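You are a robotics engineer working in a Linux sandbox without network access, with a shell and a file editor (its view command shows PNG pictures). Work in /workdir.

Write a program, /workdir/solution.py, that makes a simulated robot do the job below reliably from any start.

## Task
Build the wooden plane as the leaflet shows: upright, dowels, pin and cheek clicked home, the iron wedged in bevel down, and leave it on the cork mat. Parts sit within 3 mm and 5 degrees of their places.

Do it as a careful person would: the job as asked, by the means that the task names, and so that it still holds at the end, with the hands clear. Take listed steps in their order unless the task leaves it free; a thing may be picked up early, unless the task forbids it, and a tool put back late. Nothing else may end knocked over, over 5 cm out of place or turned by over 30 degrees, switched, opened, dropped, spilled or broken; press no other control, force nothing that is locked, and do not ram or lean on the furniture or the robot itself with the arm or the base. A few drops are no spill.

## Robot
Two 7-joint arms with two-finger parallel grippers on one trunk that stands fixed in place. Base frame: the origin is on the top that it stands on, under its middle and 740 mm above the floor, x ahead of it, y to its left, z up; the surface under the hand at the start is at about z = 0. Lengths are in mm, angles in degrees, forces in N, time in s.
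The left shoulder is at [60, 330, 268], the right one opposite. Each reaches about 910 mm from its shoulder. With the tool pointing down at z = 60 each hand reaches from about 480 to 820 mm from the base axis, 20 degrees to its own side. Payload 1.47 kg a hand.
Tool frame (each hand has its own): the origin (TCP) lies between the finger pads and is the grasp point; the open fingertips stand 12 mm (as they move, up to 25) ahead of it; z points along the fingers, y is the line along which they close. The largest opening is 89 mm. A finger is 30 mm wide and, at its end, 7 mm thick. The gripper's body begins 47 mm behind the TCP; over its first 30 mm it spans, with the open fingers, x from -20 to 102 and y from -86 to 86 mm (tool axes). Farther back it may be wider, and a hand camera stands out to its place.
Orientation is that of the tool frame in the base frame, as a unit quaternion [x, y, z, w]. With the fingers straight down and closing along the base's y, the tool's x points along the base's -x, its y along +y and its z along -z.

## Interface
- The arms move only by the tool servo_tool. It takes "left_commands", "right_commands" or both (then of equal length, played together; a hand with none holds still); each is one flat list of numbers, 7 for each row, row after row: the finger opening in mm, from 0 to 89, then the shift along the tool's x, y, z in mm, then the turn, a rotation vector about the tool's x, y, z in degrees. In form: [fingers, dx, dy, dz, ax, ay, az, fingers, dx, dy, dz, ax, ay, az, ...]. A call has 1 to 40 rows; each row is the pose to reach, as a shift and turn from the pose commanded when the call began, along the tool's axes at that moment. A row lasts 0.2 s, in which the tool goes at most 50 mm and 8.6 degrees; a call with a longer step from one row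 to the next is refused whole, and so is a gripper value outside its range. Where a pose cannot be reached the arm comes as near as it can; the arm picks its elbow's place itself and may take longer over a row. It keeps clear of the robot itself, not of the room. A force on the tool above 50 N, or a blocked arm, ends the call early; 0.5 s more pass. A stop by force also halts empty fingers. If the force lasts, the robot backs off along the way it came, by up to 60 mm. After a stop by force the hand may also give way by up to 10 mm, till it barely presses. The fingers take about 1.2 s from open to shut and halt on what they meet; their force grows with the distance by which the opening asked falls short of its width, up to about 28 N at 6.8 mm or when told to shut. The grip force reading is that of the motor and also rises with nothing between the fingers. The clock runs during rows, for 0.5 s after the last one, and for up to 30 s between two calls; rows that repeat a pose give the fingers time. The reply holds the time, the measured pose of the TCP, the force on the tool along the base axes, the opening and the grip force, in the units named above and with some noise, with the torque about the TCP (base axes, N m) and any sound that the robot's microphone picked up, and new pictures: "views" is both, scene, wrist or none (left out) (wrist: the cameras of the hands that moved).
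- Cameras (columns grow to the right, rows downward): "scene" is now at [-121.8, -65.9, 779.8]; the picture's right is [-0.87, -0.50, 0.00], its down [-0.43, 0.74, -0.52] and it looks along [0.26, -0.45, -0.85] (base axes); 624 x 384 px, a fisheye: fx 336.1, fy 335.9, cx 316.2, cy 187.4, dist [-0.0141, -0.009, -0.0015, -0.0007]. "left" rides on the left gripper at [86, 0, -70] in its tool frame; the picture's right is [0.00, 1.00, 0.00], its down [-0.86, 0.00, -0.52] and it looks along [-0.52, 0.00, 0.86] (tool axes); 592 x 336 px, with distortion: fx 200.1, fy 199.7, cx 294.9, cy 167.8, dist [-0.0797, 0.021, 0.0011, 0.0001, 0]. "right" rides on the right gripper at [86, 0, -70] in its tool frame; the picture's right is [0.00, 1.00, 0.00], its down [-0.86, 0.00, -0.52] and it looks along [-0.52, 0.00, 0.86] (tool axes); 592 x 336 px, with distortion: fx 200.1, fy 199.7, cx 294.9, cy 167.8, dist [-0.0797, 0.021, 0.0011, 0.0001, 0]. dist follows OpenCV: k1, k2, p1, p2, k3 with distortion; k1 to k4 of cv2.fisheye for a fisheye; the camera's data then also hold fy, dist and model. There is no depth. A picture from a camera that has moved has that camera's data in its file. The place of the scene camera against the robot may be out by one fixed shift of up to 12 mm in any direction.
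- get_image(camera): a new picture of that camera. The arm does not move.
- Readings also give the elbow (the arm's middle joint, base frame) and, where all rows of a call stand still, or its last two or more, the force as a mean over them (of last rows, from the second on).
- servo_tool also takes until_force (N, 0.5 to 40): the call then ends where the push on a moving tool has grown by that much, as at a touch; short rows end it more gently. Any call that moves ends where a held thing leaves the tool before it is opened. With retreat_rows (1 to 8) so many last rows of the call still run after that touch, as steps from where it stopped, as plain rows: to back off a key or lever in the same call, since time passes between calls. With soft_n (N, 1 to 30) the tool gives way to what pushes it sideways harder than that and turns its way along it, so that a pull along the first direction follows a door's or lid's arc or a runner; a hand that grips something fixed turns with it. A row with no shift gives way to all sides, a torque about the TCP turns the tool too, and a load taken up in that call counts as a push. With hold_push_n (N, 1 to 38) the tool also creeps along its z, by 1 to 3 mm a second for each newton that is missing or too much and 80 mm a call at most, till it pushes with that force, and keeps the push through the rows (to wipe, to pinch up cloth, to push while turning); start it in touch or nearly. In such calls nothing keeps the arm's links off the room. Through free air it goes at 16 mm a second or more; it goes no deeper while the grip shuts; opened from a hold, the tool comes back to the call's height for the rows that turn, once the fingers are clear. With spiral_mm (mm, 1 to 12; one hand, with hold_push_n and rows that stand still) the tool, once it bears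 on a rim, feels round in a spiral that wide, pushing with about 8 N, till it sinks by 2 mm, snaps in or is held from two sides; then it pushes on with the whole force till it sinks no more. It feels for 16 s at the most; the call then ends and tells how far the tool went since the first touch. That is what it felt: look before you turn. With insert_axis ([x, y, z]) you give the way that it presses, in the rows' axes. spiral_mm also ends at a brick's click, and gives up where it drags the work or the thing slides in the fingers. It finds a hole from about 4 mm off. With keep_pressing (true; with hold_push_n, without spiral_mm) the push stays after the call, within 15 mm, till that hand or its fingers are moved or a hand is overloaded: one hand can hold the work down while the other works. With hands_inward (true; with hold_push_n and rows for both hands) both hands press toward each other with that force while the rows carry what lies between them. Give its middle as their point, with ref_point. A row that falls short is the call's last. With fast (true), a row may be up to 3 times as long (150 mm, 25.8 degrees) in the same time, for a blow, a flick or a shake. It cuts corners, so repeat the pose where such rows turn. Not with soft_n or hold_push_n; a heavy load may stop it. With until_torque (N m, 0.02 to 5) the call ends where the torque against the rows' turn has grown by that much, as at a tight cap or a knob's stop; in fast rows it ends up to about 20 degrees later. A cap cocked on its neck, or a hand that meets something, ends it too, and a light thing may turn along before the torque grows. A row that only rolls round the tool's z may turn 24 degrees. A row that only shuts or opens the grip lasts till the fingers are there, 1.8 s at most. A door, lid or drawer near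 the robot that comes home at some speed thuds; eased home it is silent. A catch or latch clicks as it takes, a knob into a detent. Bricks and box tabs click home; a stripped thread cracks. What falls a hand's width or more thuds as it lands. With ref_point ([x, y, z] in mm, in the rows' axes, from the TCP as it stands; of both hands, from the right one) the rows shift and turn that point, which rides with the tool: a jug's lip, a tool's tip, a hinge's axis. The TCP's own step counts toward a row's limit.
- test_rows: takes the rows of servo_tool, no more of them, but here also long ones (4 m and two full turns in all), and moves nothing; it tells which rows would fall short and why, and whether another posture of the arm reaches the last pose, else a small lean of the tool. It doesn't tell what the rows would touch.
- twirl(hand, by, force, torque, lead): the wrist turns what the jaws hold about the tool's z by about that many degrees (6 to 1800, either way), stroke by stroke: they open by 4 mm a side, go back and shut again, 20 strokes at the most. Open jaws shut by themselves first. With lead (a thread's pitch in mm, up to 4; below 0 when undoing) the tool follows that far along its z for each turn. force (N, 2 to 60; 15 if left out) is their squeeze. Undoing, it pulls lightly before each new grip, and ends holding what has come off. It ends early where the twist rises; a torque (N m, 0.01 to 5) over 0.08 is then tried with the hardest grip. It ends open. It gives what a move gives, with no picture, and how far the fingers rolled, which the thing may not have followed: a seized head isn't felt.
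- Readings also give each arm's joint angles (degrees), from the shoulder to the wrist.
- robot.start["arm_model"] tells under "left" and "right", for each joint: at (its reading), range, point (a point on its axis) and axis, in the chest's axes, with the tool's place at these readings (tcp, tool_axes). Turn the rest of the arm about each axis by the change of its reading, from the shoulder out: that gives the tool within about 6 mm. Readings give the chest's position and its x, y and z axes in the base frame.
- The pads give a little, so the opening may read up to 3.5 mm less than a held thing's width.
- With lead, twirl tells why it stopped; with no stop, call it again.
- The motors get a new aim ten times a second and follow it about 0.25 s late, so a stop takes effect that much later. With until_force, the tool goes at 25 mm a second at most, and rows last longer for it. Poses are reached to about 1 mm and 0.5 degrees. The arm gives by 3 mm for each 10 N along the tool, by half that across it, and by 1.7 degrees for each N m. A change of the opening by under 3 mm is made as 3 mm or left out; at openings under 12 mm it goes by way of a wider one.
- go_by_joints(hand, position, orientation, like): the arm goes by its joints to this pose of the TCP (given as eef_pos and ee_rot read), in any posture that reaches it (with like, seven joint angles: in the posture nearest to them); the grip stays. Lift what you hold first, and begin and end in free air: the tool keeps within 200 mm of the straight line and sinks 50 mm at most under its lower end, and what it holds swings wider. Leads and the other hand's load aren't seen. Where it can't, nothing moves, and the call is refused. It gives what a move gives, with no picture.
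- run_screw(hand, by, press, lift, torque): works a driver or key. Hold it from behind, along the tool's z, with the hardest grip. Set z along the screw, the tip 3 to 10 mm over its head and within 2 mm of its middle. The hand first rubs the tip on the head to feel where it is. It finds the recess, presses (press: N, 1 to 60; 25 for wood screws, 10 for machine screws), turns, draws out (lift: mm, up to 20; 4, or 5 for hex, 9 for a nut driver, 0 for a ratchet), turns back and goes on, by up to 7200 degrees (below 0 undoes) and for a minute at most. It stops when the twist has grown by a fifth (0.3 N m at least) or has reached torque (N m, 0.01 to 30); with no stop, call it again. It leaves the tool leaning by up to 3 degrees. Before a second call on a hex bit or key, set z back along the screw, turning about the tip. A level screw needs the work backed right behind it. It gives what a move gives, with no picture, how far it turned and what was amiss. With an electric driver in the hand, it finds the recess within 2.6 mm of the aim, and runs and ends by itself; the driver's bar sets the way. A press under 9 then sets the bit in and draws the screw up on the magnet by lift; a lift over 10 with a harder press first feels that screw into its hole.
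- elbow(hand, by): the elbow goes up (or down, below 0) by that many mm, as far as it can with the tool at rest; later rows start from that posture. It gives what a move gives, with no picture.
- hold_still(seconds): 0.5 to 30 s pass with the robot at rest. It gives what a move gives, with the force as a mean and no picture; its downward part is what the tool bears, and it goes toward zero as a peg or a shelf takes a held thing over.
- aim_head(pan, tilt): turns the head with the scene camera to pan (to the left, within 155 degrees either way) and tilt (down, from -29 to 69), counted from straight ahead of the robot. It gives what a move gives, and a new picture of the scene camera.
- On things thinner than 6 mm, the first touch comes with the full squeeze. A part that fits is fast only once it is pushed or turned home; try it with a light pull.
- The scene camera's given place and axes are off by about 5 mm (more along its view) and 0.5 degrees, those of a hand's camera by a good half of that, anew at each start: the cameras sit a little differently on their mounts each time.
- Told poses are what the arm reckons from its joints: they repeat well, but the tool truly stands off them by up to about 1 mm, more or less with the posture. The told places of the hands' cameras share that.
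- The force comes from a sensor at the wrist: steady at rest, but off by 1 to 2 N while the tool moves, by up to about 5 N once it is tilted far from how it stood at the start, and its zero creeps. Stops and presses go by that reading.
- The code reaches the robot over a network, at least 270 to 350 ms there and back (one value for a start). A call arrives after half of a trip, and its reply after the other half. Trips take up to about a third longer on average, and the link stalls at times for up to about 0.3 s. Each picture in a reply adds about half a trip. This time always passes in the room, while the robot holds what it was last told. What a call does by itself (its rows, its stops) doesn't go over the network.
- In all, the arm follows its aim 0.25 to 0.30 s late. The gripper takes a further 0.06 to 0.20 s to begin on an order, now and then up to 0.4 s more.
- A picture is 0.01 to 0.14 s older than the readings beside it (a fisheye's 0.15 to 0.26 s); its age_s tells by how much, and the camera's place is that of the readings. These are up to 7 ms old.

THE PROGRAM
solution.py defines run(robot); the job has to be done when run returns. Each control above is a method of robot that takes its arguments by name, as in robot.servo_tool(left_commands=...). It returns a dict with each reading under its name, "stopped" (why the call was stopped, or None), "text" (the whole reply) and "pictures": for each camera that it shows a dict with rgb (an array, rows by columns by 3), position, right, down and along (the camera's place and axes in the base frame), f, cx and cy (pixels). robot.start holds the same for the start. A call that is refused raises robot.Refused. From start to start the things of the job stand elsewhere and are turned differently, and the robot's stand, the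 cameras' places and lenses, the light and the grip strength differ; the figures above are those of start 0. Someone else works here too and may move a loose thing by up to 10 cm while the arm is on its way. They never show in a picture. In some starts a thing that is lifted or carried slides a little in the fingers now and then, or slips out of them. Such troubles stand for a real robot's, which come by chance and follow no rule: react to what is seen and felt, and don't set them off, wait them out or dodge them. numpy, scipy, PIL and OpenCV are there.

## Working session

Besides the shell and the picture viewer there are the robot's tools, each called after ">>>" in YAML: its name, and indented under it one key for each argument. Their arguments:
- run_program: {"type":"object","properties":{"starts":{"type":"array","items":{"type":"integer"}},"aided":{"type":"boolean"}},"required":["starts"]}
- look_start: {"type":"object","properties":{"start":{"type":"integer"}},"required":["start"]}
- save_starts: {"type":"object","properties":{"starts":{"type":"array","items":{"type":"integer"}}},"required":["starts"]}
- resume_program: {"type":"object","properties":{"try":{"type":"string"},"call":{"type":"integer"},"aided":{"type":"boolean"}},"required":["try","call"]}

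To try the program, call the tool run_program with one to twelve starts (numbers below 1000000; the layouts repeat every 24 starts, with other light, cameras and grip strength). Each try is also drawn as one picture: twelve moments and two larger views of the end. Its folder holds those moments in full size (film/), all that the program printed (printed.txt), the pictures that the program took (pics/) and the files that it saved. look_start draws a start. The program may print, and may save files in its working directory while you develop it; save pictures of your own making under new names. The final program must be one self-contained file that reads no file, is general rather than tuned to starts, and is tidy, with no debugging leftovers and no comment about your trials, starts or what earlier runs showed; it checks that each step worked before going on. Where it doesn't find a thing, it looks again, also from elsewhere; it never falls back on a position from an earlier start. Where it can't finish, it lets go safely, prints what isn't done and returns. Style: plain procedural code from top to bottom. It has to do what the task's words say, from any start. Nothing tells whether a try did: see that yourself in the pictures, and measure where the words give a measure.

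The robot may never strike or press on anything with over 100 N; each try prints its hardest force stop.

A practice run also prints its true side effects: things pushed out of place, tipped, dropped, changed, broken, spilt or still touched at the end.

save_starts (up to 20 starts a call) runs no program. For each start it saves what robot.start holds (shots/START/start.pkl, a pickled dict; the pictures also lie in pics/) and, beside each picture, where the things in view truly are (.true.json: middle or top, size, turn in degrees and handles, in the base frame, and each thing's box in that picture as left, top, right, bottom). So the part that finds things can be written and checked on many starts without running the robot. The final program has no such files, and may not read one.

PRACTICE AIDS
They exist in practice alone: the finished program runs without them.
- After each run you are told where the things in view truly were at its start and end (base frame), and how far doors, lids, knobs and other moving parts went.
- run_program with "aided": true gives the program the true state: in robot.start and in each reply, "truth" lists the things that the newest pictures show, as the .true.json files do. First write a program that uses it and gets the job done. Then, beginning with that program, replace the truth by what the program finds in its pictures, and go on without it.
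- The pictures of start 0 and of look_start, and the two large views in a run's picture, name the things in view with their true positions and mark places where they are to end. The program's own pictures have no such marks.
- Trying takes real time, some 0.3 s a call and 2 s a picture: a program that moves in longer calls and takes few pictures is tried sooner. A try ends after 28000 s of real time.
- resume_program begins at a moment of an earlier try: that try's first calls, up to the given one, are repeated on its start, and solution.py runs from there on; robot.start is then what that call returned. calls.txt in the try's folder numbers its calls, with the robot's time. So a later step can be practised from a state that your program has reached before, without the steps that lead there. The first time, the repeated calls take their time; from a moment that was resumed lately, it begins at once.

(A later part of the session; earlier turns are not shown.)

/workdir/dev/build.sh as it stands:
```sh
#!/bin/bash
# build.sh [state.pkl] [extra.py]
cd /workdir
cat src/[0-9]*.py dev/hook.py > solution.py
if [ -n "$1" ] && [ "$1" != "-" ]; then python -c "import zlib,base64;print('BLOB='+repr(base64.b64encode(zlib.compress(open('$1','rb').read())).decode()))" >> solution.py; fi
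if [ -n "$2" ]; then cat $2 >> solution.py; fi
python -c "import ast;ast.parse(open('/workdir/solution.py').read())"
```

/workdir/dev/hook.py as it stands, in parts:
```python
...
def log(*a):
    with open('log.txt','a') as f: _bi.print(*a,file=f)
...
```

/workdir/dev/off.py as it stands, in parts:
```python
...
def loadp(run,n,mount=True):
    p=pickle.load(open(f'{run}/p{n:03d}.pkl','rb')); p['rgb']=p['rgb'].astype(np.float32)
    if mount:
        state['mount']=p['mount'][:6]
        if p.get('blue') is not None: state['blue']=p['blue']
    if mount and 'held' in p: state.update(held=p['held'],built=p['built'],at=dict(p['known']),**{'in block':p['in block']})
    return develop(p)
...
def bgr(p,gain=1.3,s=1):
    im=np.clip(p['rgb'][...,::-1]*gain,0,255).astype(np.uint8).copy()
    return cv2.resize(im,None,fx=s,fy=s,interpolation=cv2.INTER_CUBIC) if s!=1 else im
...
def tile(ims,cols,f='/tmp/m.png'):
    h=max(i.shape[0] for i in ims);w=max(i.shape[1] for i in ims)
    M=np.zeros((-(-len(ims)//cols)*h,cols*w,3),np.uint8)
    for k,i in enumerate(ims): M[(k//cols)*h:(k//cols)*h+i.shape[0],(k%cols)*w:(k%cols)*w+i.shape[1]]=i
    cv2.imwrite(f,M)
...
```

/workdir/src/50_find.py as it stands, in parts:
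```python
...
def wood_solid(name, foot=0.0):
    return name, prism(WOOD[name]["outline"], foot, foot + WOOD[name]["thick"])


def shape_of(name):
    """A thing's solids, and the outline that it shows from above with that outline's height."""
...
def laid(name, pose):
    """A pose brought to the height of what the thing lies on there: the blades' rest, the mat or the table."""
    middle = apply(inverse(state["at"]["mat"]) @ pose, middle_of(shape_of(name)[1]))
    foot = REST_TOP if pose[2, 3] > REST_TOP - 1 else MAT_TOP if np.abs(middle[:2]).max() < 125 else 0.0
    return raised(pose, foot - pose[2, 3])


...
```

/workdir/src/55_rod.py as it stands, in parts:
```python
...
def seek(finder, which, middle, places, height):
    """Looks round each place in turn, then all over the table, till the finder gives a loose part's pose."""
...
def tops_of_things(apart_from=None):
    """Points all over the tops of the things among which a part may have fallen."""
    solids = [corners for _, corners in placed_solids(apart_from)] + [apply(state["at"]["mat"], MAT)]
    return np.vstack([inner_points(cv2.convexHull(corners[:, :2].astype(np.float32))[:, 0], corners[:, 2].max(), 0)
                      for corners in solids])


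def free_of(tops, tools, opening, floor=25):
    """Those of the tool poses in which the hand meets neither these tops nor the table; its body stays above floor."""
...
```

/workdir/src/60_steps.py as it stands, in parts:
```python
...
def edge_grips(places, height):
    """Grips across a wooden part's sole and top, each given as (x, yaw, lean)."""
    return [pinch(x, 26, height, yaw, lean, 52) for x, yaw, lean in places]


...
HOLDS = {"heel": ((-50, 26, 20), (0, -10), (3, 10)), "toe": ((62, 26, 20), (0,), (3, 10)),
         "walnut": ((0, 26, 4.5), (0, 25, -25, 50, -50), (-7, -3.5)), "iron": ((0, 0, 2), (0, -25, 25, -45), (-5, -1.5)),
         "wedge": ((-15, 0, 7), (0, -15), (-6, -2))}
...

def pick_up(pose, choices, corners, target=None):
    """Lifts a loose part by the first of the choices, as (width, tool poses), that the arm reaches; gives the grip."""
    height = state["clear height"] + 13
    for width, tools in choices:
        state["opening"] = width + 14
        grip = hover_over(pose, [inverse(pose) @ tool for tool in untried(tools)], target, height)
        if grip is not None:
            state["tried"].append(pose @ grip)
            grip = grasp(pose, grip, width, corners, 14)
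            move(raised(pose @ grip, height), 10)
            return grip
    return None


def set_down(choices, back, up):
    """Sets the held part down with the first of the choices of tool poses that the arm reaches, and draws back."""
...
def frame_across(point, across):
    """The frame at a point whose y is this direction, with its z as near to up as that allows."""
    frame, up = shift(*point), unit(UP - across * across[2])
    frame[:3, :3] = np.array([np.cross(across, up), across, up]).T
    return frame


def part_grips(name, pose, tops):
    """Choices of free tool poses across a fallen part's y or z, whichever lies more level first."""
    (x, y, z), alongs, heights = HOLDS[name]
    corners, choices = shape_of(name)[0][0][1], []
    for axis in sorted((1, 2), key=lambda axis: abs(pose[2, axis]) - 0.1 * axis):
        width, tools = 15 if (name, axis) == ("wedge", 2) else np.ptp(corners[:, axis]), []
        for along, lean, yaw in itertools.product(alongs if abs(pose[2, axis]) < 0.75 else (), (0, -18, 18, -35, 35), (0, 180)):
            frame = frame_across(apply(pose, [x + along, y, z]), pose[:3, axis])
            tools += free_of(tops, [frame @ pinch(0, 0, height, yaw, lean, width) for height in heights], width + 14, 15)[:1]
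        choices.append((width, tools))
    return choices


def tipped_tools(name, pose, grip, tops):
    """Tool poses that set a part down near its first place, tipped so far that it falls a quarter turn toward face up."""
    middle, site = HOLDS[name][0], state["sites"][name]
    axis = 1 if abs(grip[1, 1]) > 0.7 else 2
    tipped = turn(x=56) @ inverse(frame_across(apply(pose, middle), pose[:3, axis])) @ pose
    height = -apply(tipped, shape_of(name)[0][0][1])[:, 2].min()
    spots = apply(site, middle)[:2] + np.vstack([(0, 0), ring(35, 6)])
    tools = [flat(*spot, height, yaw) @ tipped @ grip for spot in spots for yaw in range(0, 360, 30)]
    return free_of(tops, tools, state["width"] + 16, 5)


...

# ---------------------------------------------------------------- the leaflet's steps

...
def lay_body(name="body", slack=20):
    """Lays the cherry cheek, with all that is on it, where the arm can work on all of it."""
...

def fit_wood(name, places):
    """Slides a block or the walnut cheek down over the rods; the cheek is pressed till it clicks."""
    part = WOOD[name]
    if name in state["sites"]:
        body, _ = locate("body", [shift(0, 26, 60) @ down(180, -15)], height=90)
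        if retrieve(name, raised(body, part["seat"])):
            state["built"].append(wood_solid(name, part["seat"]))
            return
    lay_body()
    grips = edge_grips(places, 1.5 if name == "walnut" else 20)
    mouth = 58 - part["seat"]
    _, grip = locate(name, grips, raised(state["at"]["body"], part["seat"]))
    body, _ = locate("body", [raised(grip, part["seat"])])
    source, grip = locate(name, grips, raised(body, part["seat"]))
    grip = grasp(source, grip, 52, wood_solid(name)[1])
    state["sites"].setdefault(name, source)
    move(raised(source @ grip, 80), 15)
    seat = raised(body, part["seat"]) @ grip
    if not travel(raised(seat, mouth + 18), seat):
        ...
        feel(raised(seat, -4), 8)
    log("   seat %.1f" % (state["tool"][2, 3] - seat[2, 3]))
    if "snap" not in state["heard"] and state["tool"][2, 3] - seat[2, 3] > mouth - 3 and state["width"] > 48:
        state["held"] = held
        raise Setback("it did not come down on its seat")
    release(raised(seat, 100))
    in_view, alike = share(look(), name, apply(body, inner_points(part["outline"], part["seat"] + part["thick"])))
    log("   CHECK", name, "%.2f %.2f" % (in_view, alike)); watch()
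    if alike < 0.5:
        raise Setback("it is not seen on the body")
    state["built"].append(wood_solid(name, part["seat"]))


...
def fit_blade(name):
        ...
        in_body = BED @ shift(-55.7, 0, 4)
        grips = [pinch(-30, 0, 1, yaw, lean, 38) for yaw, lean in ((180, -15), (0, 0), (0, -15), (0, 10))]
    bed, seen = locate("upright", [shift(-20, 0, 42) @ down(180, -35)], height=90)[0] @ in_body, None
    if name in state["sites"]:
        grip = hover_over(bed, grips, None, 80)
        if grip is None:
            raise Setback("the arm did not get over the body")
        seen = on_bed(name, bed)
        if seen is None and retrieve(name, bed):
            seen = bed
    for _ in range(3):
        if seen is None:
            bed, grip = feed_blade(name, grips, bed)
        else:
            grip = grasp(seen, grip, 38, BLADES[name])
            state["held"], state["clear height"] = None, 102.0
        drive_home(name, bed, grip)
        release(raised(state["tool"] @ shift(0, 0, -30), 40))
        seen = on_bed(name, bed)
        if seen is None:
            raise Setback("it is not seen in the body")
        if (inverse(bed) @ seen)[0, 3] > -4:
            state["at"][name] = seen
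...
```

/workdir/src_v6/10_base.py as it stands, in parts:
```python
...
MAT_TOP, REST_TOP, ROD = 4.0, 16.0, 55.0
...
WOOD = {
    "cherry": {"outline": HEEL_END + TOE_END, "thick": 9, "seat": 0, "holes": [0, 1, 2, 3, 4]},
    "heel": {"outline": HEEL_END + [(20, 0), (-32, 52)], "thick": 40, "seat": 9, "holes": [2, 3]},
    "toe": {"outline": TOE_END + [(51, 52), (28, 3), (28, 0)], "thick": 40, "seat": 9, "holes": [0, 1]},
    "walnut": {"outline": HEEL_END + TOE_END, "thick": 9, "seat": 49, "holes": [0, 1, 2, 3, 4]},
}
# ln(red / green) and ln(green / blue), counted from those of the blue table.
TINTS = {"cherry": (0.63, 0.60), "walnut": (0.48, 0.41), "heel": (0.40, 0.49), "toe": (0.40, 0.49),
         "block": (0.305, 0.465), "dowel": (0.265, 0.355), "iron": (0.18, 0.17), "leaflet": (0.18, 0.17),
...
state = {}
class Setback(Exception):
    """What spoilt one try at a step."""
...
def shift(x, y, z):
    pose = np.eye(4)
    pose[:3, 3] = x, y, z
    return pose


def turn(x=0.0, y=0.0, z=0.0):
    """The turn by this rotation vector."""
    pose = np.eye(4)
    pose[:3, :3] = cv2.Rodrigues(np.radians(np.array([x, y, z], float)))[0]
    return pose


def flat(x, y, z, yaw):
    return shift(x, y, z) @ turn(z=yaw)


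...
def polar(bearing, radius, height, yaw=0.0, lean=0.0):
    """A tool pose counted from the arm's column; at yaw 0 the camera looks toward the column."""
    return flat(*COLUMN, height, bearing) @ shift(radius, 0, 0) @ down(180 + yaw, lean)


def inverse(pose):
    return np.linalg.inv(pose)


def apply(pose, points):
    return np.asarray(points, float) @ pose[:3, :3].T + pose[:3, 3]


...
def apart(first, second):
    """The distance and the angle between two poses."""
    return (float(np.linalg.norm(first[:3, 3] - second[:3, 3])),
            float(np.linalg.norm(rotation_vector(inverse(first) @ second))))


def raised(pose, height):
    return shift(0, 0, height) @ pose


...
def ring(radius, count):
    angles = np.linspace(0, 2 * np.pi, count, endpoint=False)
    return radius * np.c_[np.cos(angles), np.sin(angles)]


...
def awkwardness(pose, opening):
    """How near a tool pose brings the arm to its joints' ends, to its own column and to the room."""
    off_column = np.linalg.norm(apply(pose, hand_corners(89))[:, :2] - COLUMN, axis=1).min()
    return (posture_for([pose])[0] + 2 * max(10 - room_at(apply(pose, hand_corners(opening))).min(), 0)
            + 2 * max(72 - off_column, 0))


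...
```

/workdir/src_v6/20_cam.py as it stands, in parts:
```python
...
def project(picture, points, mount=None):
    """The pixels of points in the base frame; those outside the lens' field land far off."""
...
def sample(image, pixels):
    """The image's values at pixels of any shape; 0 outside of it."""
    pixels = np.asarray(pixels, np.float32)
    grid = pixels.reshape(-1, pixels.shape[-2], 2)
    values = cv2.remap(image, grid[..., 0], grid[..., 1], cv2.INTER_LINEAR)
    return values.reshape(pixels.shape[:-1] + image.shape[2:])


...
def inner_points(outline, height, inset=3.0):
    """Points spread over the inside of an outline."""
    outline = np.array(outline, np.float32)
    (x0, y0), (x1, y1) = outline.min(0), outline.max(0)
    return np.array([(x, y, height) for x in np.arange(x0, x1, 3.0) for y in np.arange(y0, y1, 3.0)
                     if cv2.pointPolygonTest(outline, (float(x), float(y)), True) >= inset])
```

```bash
cd /workdir; cat > dev/ev.sh <<'E'
#!/bin/bash
grep -E "==== (SETBACK|FAILED|DONE)|INJECTED|DROPPED|tumbled|  level|  rod |Error|CHECK (iron|wedge)|dump set" $1/log.txt | cut -c1-170
E
for k in 0 1 2 3 4 5; do echo "--- $k"; dev/ev.sh runs/051_start$k; done
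```

```text
--- 0
   INJECTED DROP [ 169.8 -146.1  125.5]
==== SETBACK the part slipped out of the fingers
== dump set08_0 after call 213
      tumbled toe [ 174.49 -112.94   20.07] yaw -89 tilt 2 share 0.81 ERR [-0.66 -1.69] 0.3
      level [148.64 -46.88   0.  ] 0.77
   CHECK iron [-0.2   0.44 -0.  ] 0.76
   INJECTED DROP [ 243.  -442.4  155.6]
==== SETBACK the part slipped out of the fingers
== dump set14_0 after call 386
   CHECK wedge [0. 0. 0.] 0.00
      tumbled wedge [ 246.47 -513.65   17.32] yaw 72 tilt 6 share 0.90 ERR [0.45 0.92] 179.8
      level [ 246.53 -513.8    16.  ] 0.76
      tumbled wedge [ 246.78 -512.82   17.02] yaw 73 tilt 2 share 0.91 ERR [0.57 1.14] -179.3
      level [ 246.46 -513.64   16.  ] 0.68
   CHECK wedge [ 4.96 -0.33  0.  ] 0.77
==== DONE
--- 1
   INJECTED DROP [ 254.9 -202.3  126.6]
==== SETBACK the part slipped out of the fingers
== dump set07_0 after call 183
      tumbled heel [ 203.25 -182.45   30.57] yaw -97 tilt 89 share 0.73 ERR [19.18 -2.86] 0.5
      tumbled heel [199.04 -88.79  19.48] yaw -23 tilt 3 share 0.69 ERR [ 0.2 -2. ] 0.4
      level [ 241.57 -138.53    0.  ] 0.65
   INJECTED DROP [  35.2 -131.8  154.5]
==== SETBACK the part slipped out of the fingers
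== dump set08_0 after call 292
      tumbled toe [  99.65 -131.81   19.69] yaw 98 tilt 1 share 0.93 ERR [ 0.57 -1.23] -1.1
      level [ 135.24 -192.57    0.  ] 0.89
   INJECTED DROP [ 263.4 -316.7   93.9]
==== SETBACK the part slipped out of the fingers
== dump set09_0 after call 382
==== SETBACK the body was not found within reach
== dump set09_1 after call 430
==== SETBACK the body was not found within reach
== dump set09_2 after call 479
==== SETBACK the body was not found within reach
== dump set09_3 after call 527
==== FAILED Traceback (most recent call last):
--- 2
   INJECTED DROP [ 246.5 -198.3  213.6]
==== SETBACK the part slipped out of the fingers
== dump set08_0 after call 219
      tumbled toe [281.97 -59.39  25.58] yaw -109 tilt 80 share 0.42 ERR [128.59 198.05] 80.9
      tumbled toe [ 130.01 -250.93   29.8 ] yaw 170 tilt 90 share 0.73 ERR [ -4.3  -20.33] 0.4
      tumbled toe [ 120.16 -254.67   20.22] yaw -144 tilt 79 share 0.39 ERR [ 5.18 -7.65] 45.1
==== SETBACK there is no room for the fingers at the fallen part
== dump set08_1 after call 248
      tumbled toe [ 122.75 -253.7    13.92] yaw 95 tilt 92 share 0.44 ERR [ 7.75 -5.24] -74.5
      tumbled toe [ 130.19 -251.48   29.24] yaw 169 tilt 90 share 0.67 ERR [ -4.61 -20.89] -0.9
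      tumbled toe [ 129.39 -251.03   28.92] yaw 169 tilt 88 share 0.48 ERR [ -5.4  -20.44] -0.9
==== SETBACK there is no room for the fingers at the fallen part
== dump set08_2 after call 278
      tumbled toe [ 129.92 -248.63   37.83] yaw -149 tilt 67 share 0.39 ERR [13.65 -4.53] 40.1
      tumbled toe [ 130.15 -251.35   29.99] yaw 168 tilt 92 share 0.66 ERR [ -4.73 -20.73] -1.1
      tumbled toe [ 118.44 -253.86   14.6 ] yaw 42 tilt 79 share 0.39 ERR [ 1.85 -7.59] -127.3
==== SETBACK there is no room for the fingers at the fallen part
== dump set08_3 after call 308
==== FAILED Traceback (most recent call last):
--- 3
   INJECTED DROP [ 188.2 -133.4  163.6]
==== SETBACK the part slipped out of the fingers
== dump set08_0 after call 223
      tumbled toe [248.6  -12.9   18.62] yaw -108 tilt 4 share 0.87 ERR [0.7  2.32] -0.8
      level [244.19  56.69   0.  ] 0.81
      tumbled toe [248.   -14.87  20.76] yaw -107 tilt 2 share 0.85 ERR [-1.06 -1.93] 0.4
      level [243.88  55.74   0.  ] 0.85
   DROPPED [ 92.5 -99.4 165.2]
==== SETBACK the part slipped out of the fingers
== dump set08_1 after call 255
      tumbled toe [101.39 -93.81  20.56] yaw 108 tilt 4 share 0.80 ERR [ 1.04 -3.21] -0.2
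      level [ 146.92 -146.63    0.  ] 0.72
==== SETBACK there is no room to set the fallen part down
== dump set08_2 after call 279
      tumbled toe [100.95 -91.54  19.63] yaw 108 tilt 3 share 0.83 ERR [-0.48 -2.44] -0.2
      level [ 146.47 -144.65    0.  ] 0.80
==== SETBACK the part has slid in the fingers
== dump set08_3 after call 341
==== FAILED Traceback (most recent call last):
--- 4
   INJECTED DROP [ 263.4 -281.7  123.2]
==== SETBACK the part slipped out of the fingers
== dump set07_0 after call 183
      tumbled heel [ 267.45 -274.58   35.49] yaw -90 tilt 2 share 0.79 ERR [1.18 2.08] -0.9
      level [ 237.34 -333.85   13.  ] 0.78
   INJECTED DROP [ 263.5 -394.2  124.6]
==== SETBACK the part slipped out of the fingers
== dump set08_0 after call 216
      tumbled toe [ 313.65 -367.34   32.48] yaw -108 tilt 112 share 0.89 ERR [-16.53   5.62] 0.2
==== SETBACK the fingers met something on their way down
== dump set08_1 after call 235
      tumbled toe [ 313.59 -367.18   32.25] yaw -109 tilt 112 share 0.95 ERR [-16.53   5.83] -0.0
      tumbled toe [  74.72 -142.62   20.85] yaw 36 tilt 6 share 0.69 ERR [-1.69 -3.04] -2.1
      level [  39.75 -202.89    0.  ] 0.64
   DROPPED [  57.  -137.5  122.3]
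==== SETBACK the part slipped out of the fingers
== dump set08_2 after call 284
      tumbled toe [  67.94 -160.51   20.4 ] yaw -73 tilt 4 share 0.74 ERR [ 0.02 -3.12] -0.2
      level [  24.39 -105.11    0.  ] 0.71
   INJECTED DROP [ 185.6 -559.6  103.8]
==== SETBACK the part slipped out of the fingers
== dump set09_0 after call 348
      tumbled walnut [ 157.57 -577.34   38.41] yaw -96 tilt 24 share 0.87 ERR [0.73 1.52] -0.1
==== SETBACK the fingers did not close on the part
== dump set09_1 after call 369
      tumbled walnut [ 163.84 -578.08   37.98] yaw -96 tilt 22 share 0.89 ERR [0.78 1.74] -0.7
   DROPPED [  -1.5 -574.5  104. ]
==== SETBACK the part slipped out of the fingers
== dump set09_2 after call 418
      tumbled walnut [   3.7  -574.88    6.54] yaw -96 tilt 15 share 0.95 ERR [1.34 0.48] -0.6
      level [ -26.21 -570.64    0.  ] 0.89
   INJECTED DROP [ 252.6 -231.   182.2]
==== SETBACK the part slipped out of the fingers
== dump set13_0 after call 513
   CHECK iron [0. 0. 0.] 0.00
      tumbled iron [ 224.83 -162.05    5.2 ] yaw -104 tilt 2 share 0.98 ERR [0.43 0.19] -0.3
      level [ 224.46 -164.13    4.  ] 0.97
==== SETBACK the part has slid in the fingers
== dump set13_1 after call 564
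   CHECK iron [ 0. -0.  0.] 0.00
      tumbled iron [ 246.24 -568.32   19.76] yaw 106 tilt 0 share 0.98 ERR [-0.23  0.36] 179.4
      level [ 245.73 -566.86   16.  ] 0.98
   CHECK iron [ 1.43 -1.09  0.  ] 0.75
   INJECTED DROP [ 257.1 -456.9  157.8]
==== SETBACK the part slipped out of the fingers
== dump set14_0 after call 653
   CHECK wedge [-0.  0.  0.] 0.00
      tumbled wedge [ 306.79 -502.66    8.43] yaw -106 tilt 5 share 0.90 ERR [-0.2 -0.2] 0.4
      level [ 307.14 -502.55    0.  ] 0.89
   CHECK wedge [ 3.26 -1.07 -0.  ] 0.70
==== DONE
--- 5
   INJECTED DROP [ 289.  -303.5  123.3]
==== SETBACK the part slipped out of the fingers
== dump set08_0 after call 217
      tumbled toe [ 348.24 -296.19   20.24] yaw -77 tilt 176 share 0.87 ERR [-0.55 -0.79] 0.6
      tumbled toe [  55.19 -148.5    25.45] yaw -119 tilt 89 share 0.93 ERR [16.65 -9.67] -0.1
      tumbled toe [  60.75 -148.53   20.2 ] yaw -116 tilt 1 share 0.77 ERR [-1.88  0.23] -0.4
      level [ 66.54 -78.29   0.  ] 0.73
==== SETBACK there is no room to set the fallen part down
== dump set08_1 after call 292
      tumbled toe [  58.24 -148.93   19.96] yaw -117 tilt 1 share 0.75 ERR [-1.11 -0.66] -1.1
      level [ 64.89 -78.53   0.  ] 0.73
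==== SETBACK it is not seen on the body
== dump set09_0 after call 388
==== SETBACK the body was not found within reach
== dump set09_1 after call 432
==== SETBACK the body was not found within reach
== dump set09_2 after call 473
==== SETBACK the body was not found within reach
== dump set09_3 after call 519
==== FAILED Traceback (most recent call last):
```

```bash
cd /workdir; c(){ sed -n "/^$2 /,/^$3 /p" runs/051_start$1/log.txt | cut -c1-230; }; echo; c 5 268 292 | tail -32; echo ======; c 5 378 389
```

```text
   look 102 search<locate
   spot body [ 288.07 -365.67    4.  ] 88.70 share 0.17
   costs [0.]
501 travel<hover_over<search  t1017 [134.4, -214.7, 153.7] F [0.6, -1.2, -1.4] w 88.8 q 95 -92 -49 170 -34 99 -89  
   look 103 search<locate
   spot body [ 222.35 -298.73    4.  ] -45.47 share 0.16
504 travel<survey<search  t1027 [129.3, -569.8, 225.8] F [0.0, -1.0, -0.9] w 88.8 q -9 -87 -42 157 -49 94 27  
505 travel<survey<search  t1030 [16.4, -575.0, 240.5] F [0.9, -0.7, -1.6] w 88.8 q -30 -85 -39 154 -49 99 52  
   look 104 survey<search
507 travel<survey<search  t1033 [165.2, -556.4, 240.0] F [0.3, -0.8, -1.5] w 88.8 q -6 -77 -37 156 -43 89 44  
   look 105 survey<search
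509 travel<survey<search  t1037 [250.8, -418.1, 240.1] F [0.4, -0.5, -1.2] w 88.8 q 16 -78 -25 161 -30 86 34  
   look 106 survey<search
511 travel<survey<search  t1041 [250.9, -241.1, 239.7] F [0.3, -0.8, -1.3] w 88.8 q 47 -71 -15 163 -17 78 18  
   look 107 survey<search
513 travel<survey<search  t1045 [166.6, -103.2, 239.0] F [0.5, -1.1, -0.9] w 88.8 q 74 -57 -7 160 -8 67 7  
   look 108 survey<search
   costs [0.]
516 travel<hover_over<search  t1050 [265.5, -332.0, 153.5] F [0.0, -0.9, -1.1] w 88.8 q 43 -84 -56 166 -42 84 -60  
   look 109 search<locate
   spot body [ 288.12 -313.76    4.  ] 90.08 share 0.18
==== SETBACK the body was not found within reach
   look 110 run<<module>
   ALL cherry plane cheek [263.0, -331.0, 9.0] yaw -90 tilt 0 z [4.0, 13.0] | heel block [263.0, -294.0, 33.0] yaw -90 tilt 0 z [13.0, 53.0] | toe block [263.0, -393.0, 33.0] yaw -91 tilt 0 z [13.0, 53.0] | plane dowel [261.0, -25
== dump set09_3 after call 519
==== FAILED Traceback (most recent call last):
  File "solution.py", line 1688, in run
    else: raise Setback('gave up')
          ^^^^^^^^^^^^^^^^^^^^^^^^
<run_path>.Setback: gave up

   look 111 run<<module>
======
```

```bash
cd /workdir; c(){ sed -n "/^$2 /,/^$3 /p" runs/051_start$1/log.txt | cut -c1-230; }; c 3 262 279 | tail -22; echo ======; c 3 286 341 | grep -v "^[0-9]* test" | tail -62 | cut -c1-170
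```

```text
======
   spot body [ 239.22 -327.38    4.  ] -90.14 share 0.82
   hole misses None
   found body [ 239.22 -327.38    4.  ] -90.14 ERR [ 0.22 -0.44] -0.1
291 travel<views_round<seek  t632 [102.8, -95.7, 189.8] F [-0.4, 0.2, 0.0] w 88.3 q 107 -53 -17 163 -25 70 96  
   look 52 views_round<seek
293 travel<views_round<seek  t638 [102.7, -95.6, 189.4] F [-0.5, 0.1, 0.0] w 88.3 q 121 -72 -35 166 -39 75 34  
   look 53 views_round<seek
      tumbled toe [100.95 -91.54  19.63] yaw 108 tilt 3 share 0.83 ERR [-0.48 -2.44] -0.2
      level [ 146.47 -144.65    0.  ] 0.80
   costs [ 72.89    inf  81.29  67.38    inf 295.77 110.08 108.22 341.3 ]
299 travel<hover_over<pick_up  t646 [101.7, -93.0, 129.6] F [-0.4, 0.3, -0.3] w 65.5 q 131 -63 -52 165 -48 72 10  
301 move<grasp<grasp  t648 [101.6, -93.4, 100.2] F [-0.3, 0.1, 0.0] w 65.5 q 130 -59 -58 167 -52 66 10  
302 feel<grasp<grasp {'until_force': 8} t653 [102.3, -93.0, 44.0] F [0.0, 0.3, 0.0] w 65.5 q 136 -48 -72 169 -64 52 14  
303 set_fingers<grasp<grasp  t655 [102.2, -92.9, 44.2] F [-0.2, 0.2, 0.2] w 52.0 q 136 -48 -72 169 -64 52 14  
304 move<pick_up<retrieve  t658 [101.5, -92.2, 129.2] F [-0.3, 0.2, -1.0] w 52.0 q 131 -62 -52 165 -47 71 10  
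   costs [0.]
306 travel<hover_over<set_down  t665 [37.4, -136.3, 120.4] F [-0.4, 0.0, -0.8] w 52.0 q 155 -93 -57 170 -58 98 -127  
308 move<set_down<retrieve  t668 [37.5, -137.0, 63.8] F [-0.3, 0.1, -0.8] w 52.0 q 149 -91 -74 175 -74 92 -129  
309 feel<set_down<retrieve {'until_force': 3} t671 [38.0, -136.0, 44.4] F [-0.4, -0.1, -0.4] w 52.0 q 148 -89 -80 176 -81 89 -129 TOUCH 
310 release<set_down<retrieve  t672 [38.5, -135.1, 44.3] F [-0.2, 0.3, 0.1] w 52.0 q 148 -89 -81 176 -81 89 -129  
311 set_fingers<release<set_down  t674 [38.5, -135.1, 44.3] F [-0.1, 0.0, -0.1] w 67.6 q 148 -89 -81 176 -81 89 -129  
312 release<set_down<retrieve  t677 [37.7, -135.1, 110.1] F [-0.4, 0.4, -0.3] w 67.6 q 153 -93 -60 171 -61 97 -128  
313 move<set_down<retrieve  t678 [37.7, -135.0, 110.6] F [-0.3, 0.2, -0.2] w 67.6 q 154 -92 -60 171 -61 97 -128  
   costs [ 35.84  62.49  64.14 259.34  63.41   8.78 260.17  32.93]
316 travel<hover_over<search  t682 [36.5, -131.4, 144.4] F [-0.4, 0.3, -0.3] w 88.3 q 158 -74 -55 161 -45 92 -132  
   look 54 search<locate
   found toe [  6.82 -75.09   0.  ] -84.81 ERR [0.27 0.01] 0.2
   costs [0.]
320 travel<hover_over<search  t692 [269.6, -316.5, 180.8] F [-0.3, 0.0, 0.1] w 88.3 q 31 -70 -19 171 -27 73 60  
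321 travel<hover_over<search  t695 [264.5, -384.9, 157.0] F [-0.4, -0.1, 0.0] w 88.3 q 10 -57 -16 170 -25 68 101  
   look 55 search<locate
   spot body [ 239.36 -327.35    4.  ] -90.22 share 0.77
   hole misses None
   found body [ 239.36 -327.35    4.  ] -90.22 ERR [ 0.36 -0.45] -0.2
   costs [ 39.24  59.45  61.02 254.66  60.37  11.54 255.43  30.25]
326 travel<hover_over<search  t707 [103.0, -131.0, 172.6] F [-0.3, 0.3, -0.1] w 88.3 q 132 -75 -50 159 -38 90 -97  
327 travel<hover_over<search  t710 [38.1, -129.7, 144.5] F [-0.3, 0.1, -0.3] w 88.3 q 158 -74 -55 160 -45 92 -132  
   look 56 search<locate
   found toe [  6.84 -75.02   0.  ] -84.69 ERR [0.41 0.15] 0.3
330 move<grasp<grasp  t712 [37.6, -129.6, 99.6] F [-0.3, 0.1, 0.0] w 67.6 q 157 -72 -64 164 -53 86 -132  
331 feel<grasp<grasp {'until_force': 8} t718 [38.1, -129.3, 44.7] F [-0.3, 0.2, -0.1] w 67.6 q 159 -67 -78 167 -65 77 -131  
332 set_fingers<grasp<grasp  t720 [38.0, -129.2, 44.7] F [-0.3, 0.0, 0.2] w 52.0 q 159 -67 -78 167 -65 77 -131  
333 move<fit_wood  t722 [37.9, -127.9, 125.2] F [-0.3, 0.1, -0.8] w 52.0 q 157 -73 -59 162 -48 89 -132  
334 travel<fit_wood  t731 [289.3, -314.3, 150.7] F [-0.2, 0.2, -0.6] w 52.0 q 37 -64 -30 172 -38 66 66  
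335 travel<fit_wood  t734 [264.6, -383.0, 124.6] F [-0.2, 0.2, -0.8] w 52.0 q 17 -56 -25 173 -34 64 109  
   look 57 fit_wood<run
   WATCH toe block [265.0, -387.0, 98.0] rel [  0.4  -4.  -26.6] yaw -90 tilt 4 z [76.0, 121.0]
338 feel<feed<fit_wood {'until_force': 5} t737 [264.4, -383.6, 111.6] F [-0.5, 0.1, -0.8] w 52.0 q 16 -54 -26 175 -36 61 109  
339 move<feed<fit_wood  t739 [264.4, -383.6, 111.7] F [-0.6, 0.2, -0.7] w 52.0 q 16 -54 -26 175 -36 61 109  
340 feel<feed<fit_wood {'until_force': 5} t741 [264.9, -383.8, 109.5] F [-0.7, 0.1, 0.6] w 52.0 q 16 -53 -26 175 -36 60 109 TOUCH 
   feed [0. 0. 0.] depth -2.8
==== SETBACK the part has slid in the fingers
   look 58 run<<module>
   ALL cherry plane cheek [265.0, -327.0, 9.0] yaw -90 tilt 0 z [4.0, 13.0] | heel block [265.0, -290.0, 33.0] yaw -90 tilt 0 z [13.0, 53.0] | toe block [265.0, -388.0, 8
== dump set08_3 after call 341
==== FAILED Traceback (most recent call last):
  File "solution.py", line 1688, in run
    else: raise Setback('gave up')
          ^^^^^^^^^^^^^^^^^^^^^^^^
<run_path>.Setback: gave up

   look 59 run<<module>
```

```bash
cd /workdir; cat > dev/lg.py <<'E'
import sys,re,glob
d=glob.glob('/workdir/runs/%s_start%s'%tuple(sys.argv[1].split(':')))[0]; a,b=int(sys.argv[2]),int(sys.argv[3]); k=0; W=int(sys.argv[4]) if len(sys.argv)>4 else 170
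for l in open(d+'/log.txt'):
    m=re.match(r'(\d+) ',l)
    if m: k=int(m.group(1))
    if a<=k<=b: print(re.sub(r' +',' ',l.rstrip()).replace("{'until_force': ","{")[:W])
E
python dev/lg.py 051:5 280 292; echo; python dev/lg.py 051:3 270 279; echo; python dev/lg.py 051:5 381 388 260
```

```text
281 move<grasp<grasp t578 [61.8, -146.0, 100.2] F [0.1, -0.6, -0.5] w 65.5 q 108 -62 -27 180 -27 62 -135
282 feel<grasp<grasp {8} t584 [62.1, -145.8, 44.8] F [0.2, -0.5, -0.5] w 65.5 q 126 -61 -64 180 -64 61 -116
283 set_fingers<grasp<grasp t585 [62.1, -145.8, 44.8] F [0.6, -0.9, 0.0] w 52.1 q 126 -61 -64 180 -64 61 -116
284 move<pick_up<retrieve t588 [61.5, -147.0, 129.8] F [-0.1, -1.0, -1.9] w 52.1 q 129 -77 -43 174 -42 81 -118
 costs [0.]
286 travel<hover_over<set_down t597 [48.4, -157.9, 181.3] F [0.5, -0.8, -1.5] w 52.1 q 56 -78 30 168 29 88 84
287 travel<hover_over<set_down t600 [44.1, -137.7, 121.7] F [0.3, -0.6, -1.5] w 52.1 q 60 -68 39 174 38 72 140
288 test right hand would fall short: row 1 (row 1: the arm would meet the robot's body; short by 37.0 mm and 0.0 degrees; another posture of the arm reaches the last pos
289 take_posture<travel<hover_over t602 [45.2, -136.9, 122.1] F [0.3, -0.7, -1.2] w 52.1 q 64 -65 36 174 34 69 143
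290 take_posture<travel<hover_over t603 [43.8, -136.7, 121.7] F [0.3, -0.8, -1.5] w 52.1 q 64 -65 35 175 35 69 143
291 test right hand would fall short: row 1 (row 1: the arm would meet the robot's body; short by 39.0 mm and 0.0 degrees; another posture of the arm reaches the last pos
==== SETBACK there is no room to set the fallen part down
 look 48 run<<module>
 ALL toe block [43.0, -135.0, 97.0] yaw -76 tilt 0 z [77.0, 117.0]
== dump set08_1 after call 292

272 travel<hover_over<pick_up t590 [98.4, -116.0, 140.5] F [-0.2, 0.0, 0.0] w 65.5 q 98 -51 -18 169 -18 62 129
273 travel<hover_over<pick_up t593 [102.6, -96.8, 130.8] F [-0.4, -0.1, -0.1] w 65.5 q 91 -43 -13 168 -11 54 159
275 move<grasp<grasp t595 [103.7, -96.8, 100.7] F [-0.5, -0.1, -0.1] w 65.5 q 90 -38 -14 171 -11 46 158
276 feel<grasp<grasp {8} t600 [103.4, -97.0, 45.6] F [-0.5, 0.2, 0.0] w 65.5 q 91 -24 -16 174 -13 29 159
277 set_fingers<grasp<grasp t602 [103.4, -96.9, 45.7] F [-0.2, -0.3, 0.3] w 52.0 q 91 -24 -16 174 -13 29 159
278 move<pick_up<retrieve t605 [103.3, -97.4, 131.2] F [-0.5, 0.0, -1.1] w 52.0 q 91 -43 -13 168 -10 54 159
 costs [0.]
==== SETBACK there is no room to set the fallen part down
 look 50 run<<module>
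 ALL toe block [103.0, -97.0, 105.0] yaw 109 tilt 0 z [85.0, 125.0]
== dump set08_2 after call 279

381 move<feed<fit_wood t791 [261.8, -351.6, 92.6] F [0.0, -0.6, -1.2] w 52.1 q 31 -75 -67 172 -51 72 111
382 feel<feed<fit_wood {5} t794 [261.3, -352.1, 83.2] F [-0.2, -0.9, -1.1] w 52.1 q 31 -74 -70 172 -54 70 111
 feed [0. 0. 0.] depth 4.7
383 feel<fit_wood {30} t799 [262.7, -353.0, 70.5] F [-2.0, 0.3, 15.8] w 52.1 q 31 -72 -74 173 -57 67 110 {'heard': 'snap'}
 seat -8.4
384 release<fit_wood t801 [262.8, -353.0, 70.7] F [-0.6, -0.8, 0.3] w 52.1 q 31 -72 -74 173 -57 67 110
385 set_fingers<release<fit_wood t802 [262.8, -353.1, 70.6] F [0.1, -1.0, -0.5] w 68.4 q 31 -72 -74 173 -57 67 110
386 release<fit_wood t805 [261.2, -351.7, 178.7] F [0.2, -0.5, -0.8] w 67.9 q 36 -80 -49 163 -35 85 114
 look 62 fit_wood<run
 CHECK walnut 1.00 0.45
 WATCH
==== SETBACK it is not seen on the body
 look 63 run<<module>
 ALL cherry plane cheek [263.0, -331.0, 9.0] yaw -90 tilt 0 z [4.0, 13.0] | heel block [263.0, -294.0, 33.0] yaw -90 tilt 0 z [13.0, 53.0] | toe block [263.0, -393.0, 33.0] yaw -91 tilt 0 z [13.0, 53.0] | plane dowel [253.0, -305.0, 35.0] yaw -91 tilt 0 z [7.0
== dump set09_0 after call 388
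```

```bash
cd /workdir; python dev/lg.py 051:2 236 249 200 | tail -12; echo; python dev/lg.py 051:4 226 235 | tail -9;  echo; python dev/lg.py 051:4 360 369 200| tail -9; cat > /tmp/a.py <<'E'
exec(open('/workdir/dev/off.py').read())
ims=[]
for r,n in (('runs/051_start5',62),('runs/051_start2',sorted(int(f[-7:-4]) for f in glob.glob('runs/051_start2/p*.pkl'))[-1])):
    p=loadp(r,n); ims.append(bgr(p))
    if n==62:
        pts=project(p,apply(state['at']['body'],inner_points(WOOD['walnut']['outline'],58)))
        t=sample(p['tint'],pts); print(np.percentile(t,[10,50,90],axis=0),np.median(sample(p['rgb'],pts),0))
tile(ims,2)
E
python /tmp/a.py; grep -h "CHECK walnut" runs/04[367]_*/log.txt runs/051*/log.txt| awk '{print $NF}' | sort | tr '\n' ' '; echo;  grep -h "CHECK [ht]" runs/04[367]_*/log.txt runs/051*/log.txt| awk '{print $NF}' | sort | head -12| tr '\n' ' '
```

```text
 look 48 views_round<seek
 tumbled toe [ 120.16 -254.67 20.22] yaw -144 tilt 79 share 0.39 ERR [ 5.18 -7.65] 45.1
 costs [ inf inf 45.56 inf inf 40.88 20.63 293.9 284.11]
245 test right hand would fall short: row 1 (row 1: the arm would meet the robot's body; short by 36.0 mm and 14.0 degrees; no clear posture reaches the last pose from here)
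246 test right hand would fall short: row 1 (row 1: the arm would meet the robot's body; short by 20.0 mm and 17.0 degrees; no clear posture reaches the last pose from here)
247 test right hand would fall short: row 1 (row 1: the arm would meet the robot's body; short by 50.0 mm and 17.0 degrees; no clear posture reaches the last pose from here)
 costs []
==== SETBACK there is no room for the fingers at the fallen part
 look 49 run<<module>
 ALL heel block [262.0, -295.0, 33.0] yaw -89 tilt 0 z [13.0, 53.0] | toe block [135.0, -251.0, 30.0] yaw 170 tilt 90 z [4.0, 56.0] | plane dowel [259.0, -260.0, 35.0] yaw -89 tilt 0 z [7.0, 62.0]
== dump set08_1 after call 248
249 release<clear_hand t524 [189.4, -191.2, 190.0] F [0.0, -0.3, 0.1] w 65.5 q 67 -74 -27 169 -18 78 -55

 tumbled toe [ 313.65 -367.34 32.48] yaw -108 tilt 112 share 0.89 ERR [-16.53 5.62] 0.2
 costs [114.89 115.23 91.46 146.85 147. 92.27 70.59 174.07 174.14 71.3 ]
231 travel<hover_over<pick_up t455 [321.9, -379.7, 145.8] F [-0.5, 0.2, -0.5] w 53.7 q 53 -87 -80 144 -40 86 -45
233 move<grasp<grasp t457 [340.5, -387.3, 112.2] F [-0.6, 0.1, -0.5] w 53.7 q 56 -86 -86 142 -44 83 -47
234 feel<grasp<grasp {8} t462 [323.0, -381.4, 65.4] F [-0.5, 0.0, -0.7] w 53.7 q 52 -88 -93 146 -52 80 -49 TOUCH
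==== SETBACK the fingers met something on their way down
 look 45 run<<module>
 ALL cherry plane cheek [263.0, -336.0, 9.0] yaw -90 tilt 0 z [4.0, 13.0] | heel block [263.0, -298.0, 33.0] yaw -90 tilt 0 z [13.0, 53.0] | toe block [314.0, -363.0, 32.
== dump set08_1 after call 235

 628.73 74.31 14.09 20.43 73.89 38.18 38.68 113.09 321.04 210.6 204.66 315.35 77.77 65.16 21.18 inf inf 18.53 42.75 548.61 542.6 32.43]
364 travel<hover_over<pick_up t745 [145.5, -581.1, 139.5] F [-0.4, -0.1, -0.6] w 65.6 q -8 -83 -73 151 -48 83 61
366 move<grasp<grasp t747 [128.8, -577.3, 106.2] F [-0.5, -0.2, -0.6] w 65.6 q -12 -85 -79 153 -53 83 58
367 feel<grasp<grasp {8} t752 [145.5, -580.5, 53.7] F [-0.5, -0.3, -0.6] w 65.6 q -9 -84 -90 154 -63 76 59
368 set_fingers<grasp<grasp t754 [145.3, -580.9, 54.8] F [-1.4, -0.3, 2.2] w 40.0 q -9 -84 -90 154 -63 76 59
==== SETBACK the fingers did not close on the part
 look 71 run<<module>
 ALL thick plane iron [246.0, -566.0, 18.0] yaw -72 tilt 0 z [16.0, 20.0] | plane wedge [183.0, -584.0, 21.0] yaw -72 tilt 5 z [8.0, 35.0] | walnut plane cheek [160.0, -577.0, 34.0] yaw -96 tilt 14 z 
== dump set09_1 after call 369
[[0.37 0.3 ]
 [0.4  0.32]
 [0.43 0.36]] [73.94 58.7  49.66]
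0.45 0.53 0.65 0.67 0.80 0.81 0.81 0.85 0.88 0.91 0.91 0.91 0.92 0.92 0.92 0.92 0.92 0.93 0.93 0.93 0.93 0.93 0.93 0.93 0.95 
0.88 0.89 0.89 0.89 0.90 0.90 0.90 0.90 0.91 0.91 0.91 0.91 
```

View /tmp/m.png

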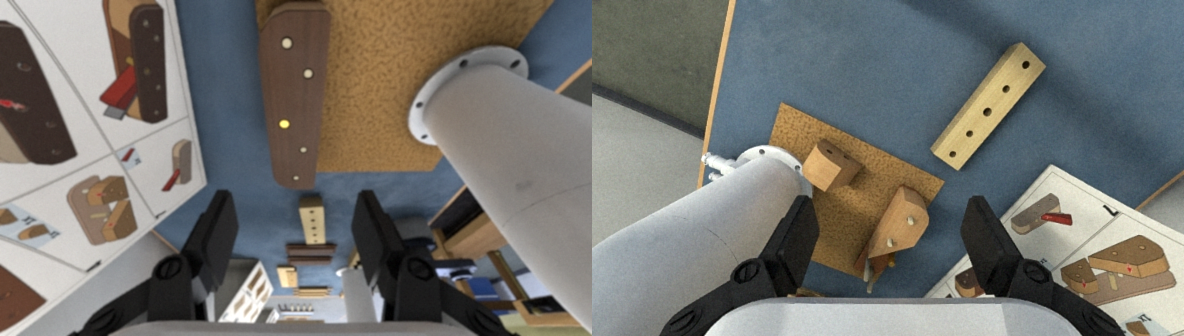

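```bash
cd /workdir; cat > /tmp/a.py <<'E'
exec(open('/workdir/dev/off.py').read())
import re
A=[];B=[];C=[]
for d in sorted(glob.glob('runs/04[367]_*')+glob.glob('runs/051_*')):
    L=open(d+'/log.txt').read()
    for n in re.findall(r'look (\d+) fit_wood<run\n   CHECK walnut',L):
        p=loadp(d,int(n)); pts=project(p,apply(state['at']['body'],inner_points(WOOD['walnut']['outline'],58))); A.append(np.median(sample(p['tint'],pts),0))
    for n,x,y,z,yaw in re.findall(r'look (\d+) search<locate\n   found walnut \[\s*(\S+)\s+(\S+)\s+(\S+?)\s*\] (\S+)',L)[-1:]:
        p=loadp(d,int(n)); pts=project(p,apply(flat(float(x),float(y),0,float(yaw)),inner_points(WOOD['walnut']['outline'],9))); B.append(np.median(sample(p['tint'],pts)[sample(p['clear'],pts)>.9],0))
    for n in re.findall(r'look (\d+) search<locate\n   spot body',L)[:1]:
        p=loadp(d,int(n)); pts=project(p,apply(state['at']['body'],inner_points(WOOD['cherry']['outline'],9))); C.append(np.median(sample(p['tint'],pts)[sample(p['clear'],pts)>.9],0))
for X in (A,B,C): print(np.percentile(X,[0,10,50,90,100],axis=0).T)
E
python /tmp/a.py; grep -n "" runs/049_start122/calls.txt | tail -3
```

```text
[[0.4  0.42 0.45 0.47 0.48]
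 [0.32 0.34 0.39 0.42 0.43]]
[[0.39 0.43 0.46 0.47 0.47]
 [0.31 0.35 0.38 0.41 0.41]]
[[0.61 0.61 0.62 0.63 0.63]
 [0.55 0.56 0.57 0.59 0.6 ]]
365:365 745.4 s get_image
366:366 747.9 s servo_tool
367:367 754.6 s servo_tool
```

```bash
cd /workdir; python - <<'E'
def sub(f,a,b,n=1):
    s=open(f).read(); assert s.count(a)>=1,(f,a); open(f,'w').write(s.replace(a,b) if n==0 else s.replace(a,b,n))
def cut(f,a,b,new):
    s=open(f).read(); i=s.index(a); j=s.index(b,i) if b else len(s); open(f,'w').write(s[:i]+new+s[j:])
sub('src/10_base.py','"cherry": (0.63, 0.60), "walnut": (0.48, 0.41)','"cherry": (0.62, 0.58), "walnut": (0.445, 0.38)')
F='src/60_steps.py'
sub(F,'''def pick_up(pose, choices, corners, target=None):''','''def pick_up(pose, choices, corners, targets=(None,)):''')
sub(F,'''    for width, tools in choices:
        state["opening"] = width + 14''','''    for target, (width, tools) in itertools.product(targets, choices):
        state["opening"] = width + 14''')
sub(F,'''        for along, lean, yaw in itertools.product(alongs if abs(pose[2, axis]) < 0.75 else (), (0, -18, 18, -35, 35), (0, 180)):
''','''        leans = (0, -18, 18, -35, 35, -50, 50) if abs(pose[2, axis]) < 0.75 else ()
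        for lean, along, yaw in itertools.product(leans, alongs, (0, 180)):
''')
cut(F,'def tipped_tools(','''# ---------------------------------------------------------------- the leaflet's steps''','''def landings(name, part, grip, tops):
    """Free tool poses that set a held part down, turned as given, on the table where the heel block lay."""
    part = shift(*-apply(part, HOLDS[name][0])) @ part
    height = -apply(part, shape_of(name)[0][0][1])[:, 2].min()
    spots = np.vstack([polar(62, 240, 0)[:2, 3] + ring(radius, count) for radius, count in ((0, 1), (40, 6))])
    tools = [flat(*spot, height, yaw) @ part @ grip for spot in spots for yaw in range(0, 360, 30)]
    return free_of(tops, tools, state["width"] + 16, 5)


def retrieve(name, seat, grips, width):
    """Lays a part that has left the fingers face up and clear; gives the grips that suit it, none if it is on its seat."""
    site, middle, tops = state["sites"][name], shift(*HOLDS[name][0]), tops_of_things(name)
    for _ in range(5):
        pose = seek(tumbled_pose, name, middle[:3, 3], [state["let go"], site @ middle, seat @ middle], 190)
        if pose is None:
            return grips
        if all(np.less(apart(pose @ middle, seat @ middle), (6, 8))):
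            return []
        level = pose[2, 2] > 0.999 and abs(laid(name, pose)[2, 3] - pose[2, 3]) < 5
        if level:
            state["at"][name] = laid(name, pose)
            if max(apart(pose @ middle, site @ middle)) < 15:
                return grips
            easy = [grip for grip in grips if free_of(tops, [pose @ grip], width + 16) and awkwardness(pose @ grip, 68) < 40]
            if easy and (name in WOOD or pose[2, 3] > REST_TOP - 1):
                return easy
        homes = [site] if name not in ("heel", "toe") and pose[2, 2] > 0.7 else []
        grip = pick_up(pose, part_grips(name, pose, tops), shape_of(name)[0][0][1], homes + [None])
        if grip is None and level:
            return grips
        if grip is None:
            raise Setback("there is no room for the fingers at the fallen part")
        axis = 1 if abs(grip[1, 1]) > 0.7 else 2
        if axis == 1 and pose[2, 2] > 0:
            set_down([[home @ grip for home in homes], landings(name, np.eye(4), grip, tops)], 0, 65)
        else:
            tipped = turn(x=56) @ inverse(frame_across(pose[:3, 3], pose[:3, axis])) @ pose
            set_down([landings(name, tipped, grip, tops)], 55, 0)
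    raise Setback("the fallen part does not come to lie face up")


''')
cut(F,'def fit_wood(name, places):','    mouth = 58 -','''def lower_wood(name, grips):
    """Slides a block or the walnut cheek down over the rods; the cheek is pressed till it clicks."""
    lay_body()
    part = WOOD[name]
''')
sub(F,'''    if alike < 0.5:
        raise Setback("it is not seen on the body")
    state["built"].append(wood_solid(name, part["seat"]))
''','''    if alike < 0.5 and "snap" not in state["heard"]:
        raise Setback("it is not seen on the body")


def fit_wood(name, places):
    """Puts a block or the walnut cheek on the body, unless it has slipped onto its seat."""
    grips = edge_grips(places, 1.5 if name == "walnut" else 20)
    if name in state["sites"]:
        grips = retrieve(name, raised(state["at"]["body"], WOOD[name]["seat"]), grips, 52)
    if grips:
        lower_wood(name, grips)
    state["built"].append(wood_solid(name, WOOD[name]["seat"]))
''')
sub(F,'''        if seen is None and retrieve(name, bed):
            seen = bed
''','''        if seen is None:
            grips = retrieve(name, bed, grips, 38)
            seen = None if grips else bed
''')
E
sed -n '/^def lower_wood/,/^def press_walnut/p' src/60_steps.py
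```

```text
def lower_wood(name, grips):
    """Slides a block or the walnut cheek down over the rods; the cheek is pressed till it clicks."""
    lay_body()
    part = WOOD[name]
    mouth = 58 - part["seat"]
    _, grip = locate(name, grips, raised(state["at"]["body"], part["seat"]))
    body, _ = locate("body", [raised(grip, part["seat"])])
    source, grip = locate(name, grips, raised(body, part["seat"]))
    grip = grasp(source, grip, 52, wood_solid(name)[1])
    state["sites"].setdefault(name, source)
    move(raised(source @ grip, 80), 15)
    seat = raised(body, part["seat"]) @ grip
    if not travel(raised(seat, mouth + 18), seat):
        raise Setback("the arm did not get over the body")
    look(); watch()
    state["heard"] = ""
    seat = feed(seat, UP, mouth, PECKS)
    held, state["held"] = state["held"], None
    if name == "walnut":
        feel(raised(seat, -14), 30, 1)
    else:
        feel(raised(seat, -4), 8)
    log("   seat %.1f" % (state["tool"][2, 3] - seat[2, 3]))
    if "snap" not in state["heard"] and state["tool"][2, 3] - seat[2, 3] > mouth - 3 and state["width"] > 48:
        state["held"] = held
        raise Setback("it did not come down on its seat")
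    release(raised(seat, 100))
    in_view, alike = share(look(), name, apply(body, inner_points(part["outline"], part["seat"] + part["thick"])))
    log("   CHECK", name, "%.2f %.2f" % (in_view, alike)); watch()
    if alike < 0.5 and "snap" not in state["heard"]:
        raise Setback("it is not seen on the body")


def fit_wood(name, places):
    """Puts a block or the walnut cheek on the body, unless it has slipped onto its seat."""
    grips = edge_grips(places, 1.5 if name == "walnut" else 20)
    if name in state["sites"]:
        grips = retrieve(name, raised(state["at"]["body"], WOOD[name]["seat"]), grips, 52)
    if grips:
        lower_wood(name, grips)
    state["built"].append(wood_solid(name, WOOD[name]["seat"]))


def press_walnut():
```

```bash
cd /workdir; python - <<'E'
def sub(f,a,b,n=1):
    s=open(f).read(); assert s.count(a)>=1,(f,a); open(f,'w').write(s.replace(a,b) if n==0 else s.replace(a,b,n))
sub('src/60_steps.py','''            state["at"][name] = laid(name, pose)
''','''            pose = state["at"][name] = laid(name, pose)
''')
E
grep -h -A12 "STEP 3" runs/051_start0/log.txt | cut -c1-120 | head -0; (cat dev/inject.py; echo "DROPS={3:(8,24),5:(8,22),6:(8,22),7:(7,28),8:(7,32),9:(7,32),13:(8,30),14:(8,30)}; CHANCE=0.7; TRIES=6") > /tmp/x.py; dev/build.sh - /tmp/x.py
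```

```text
(no output)
```

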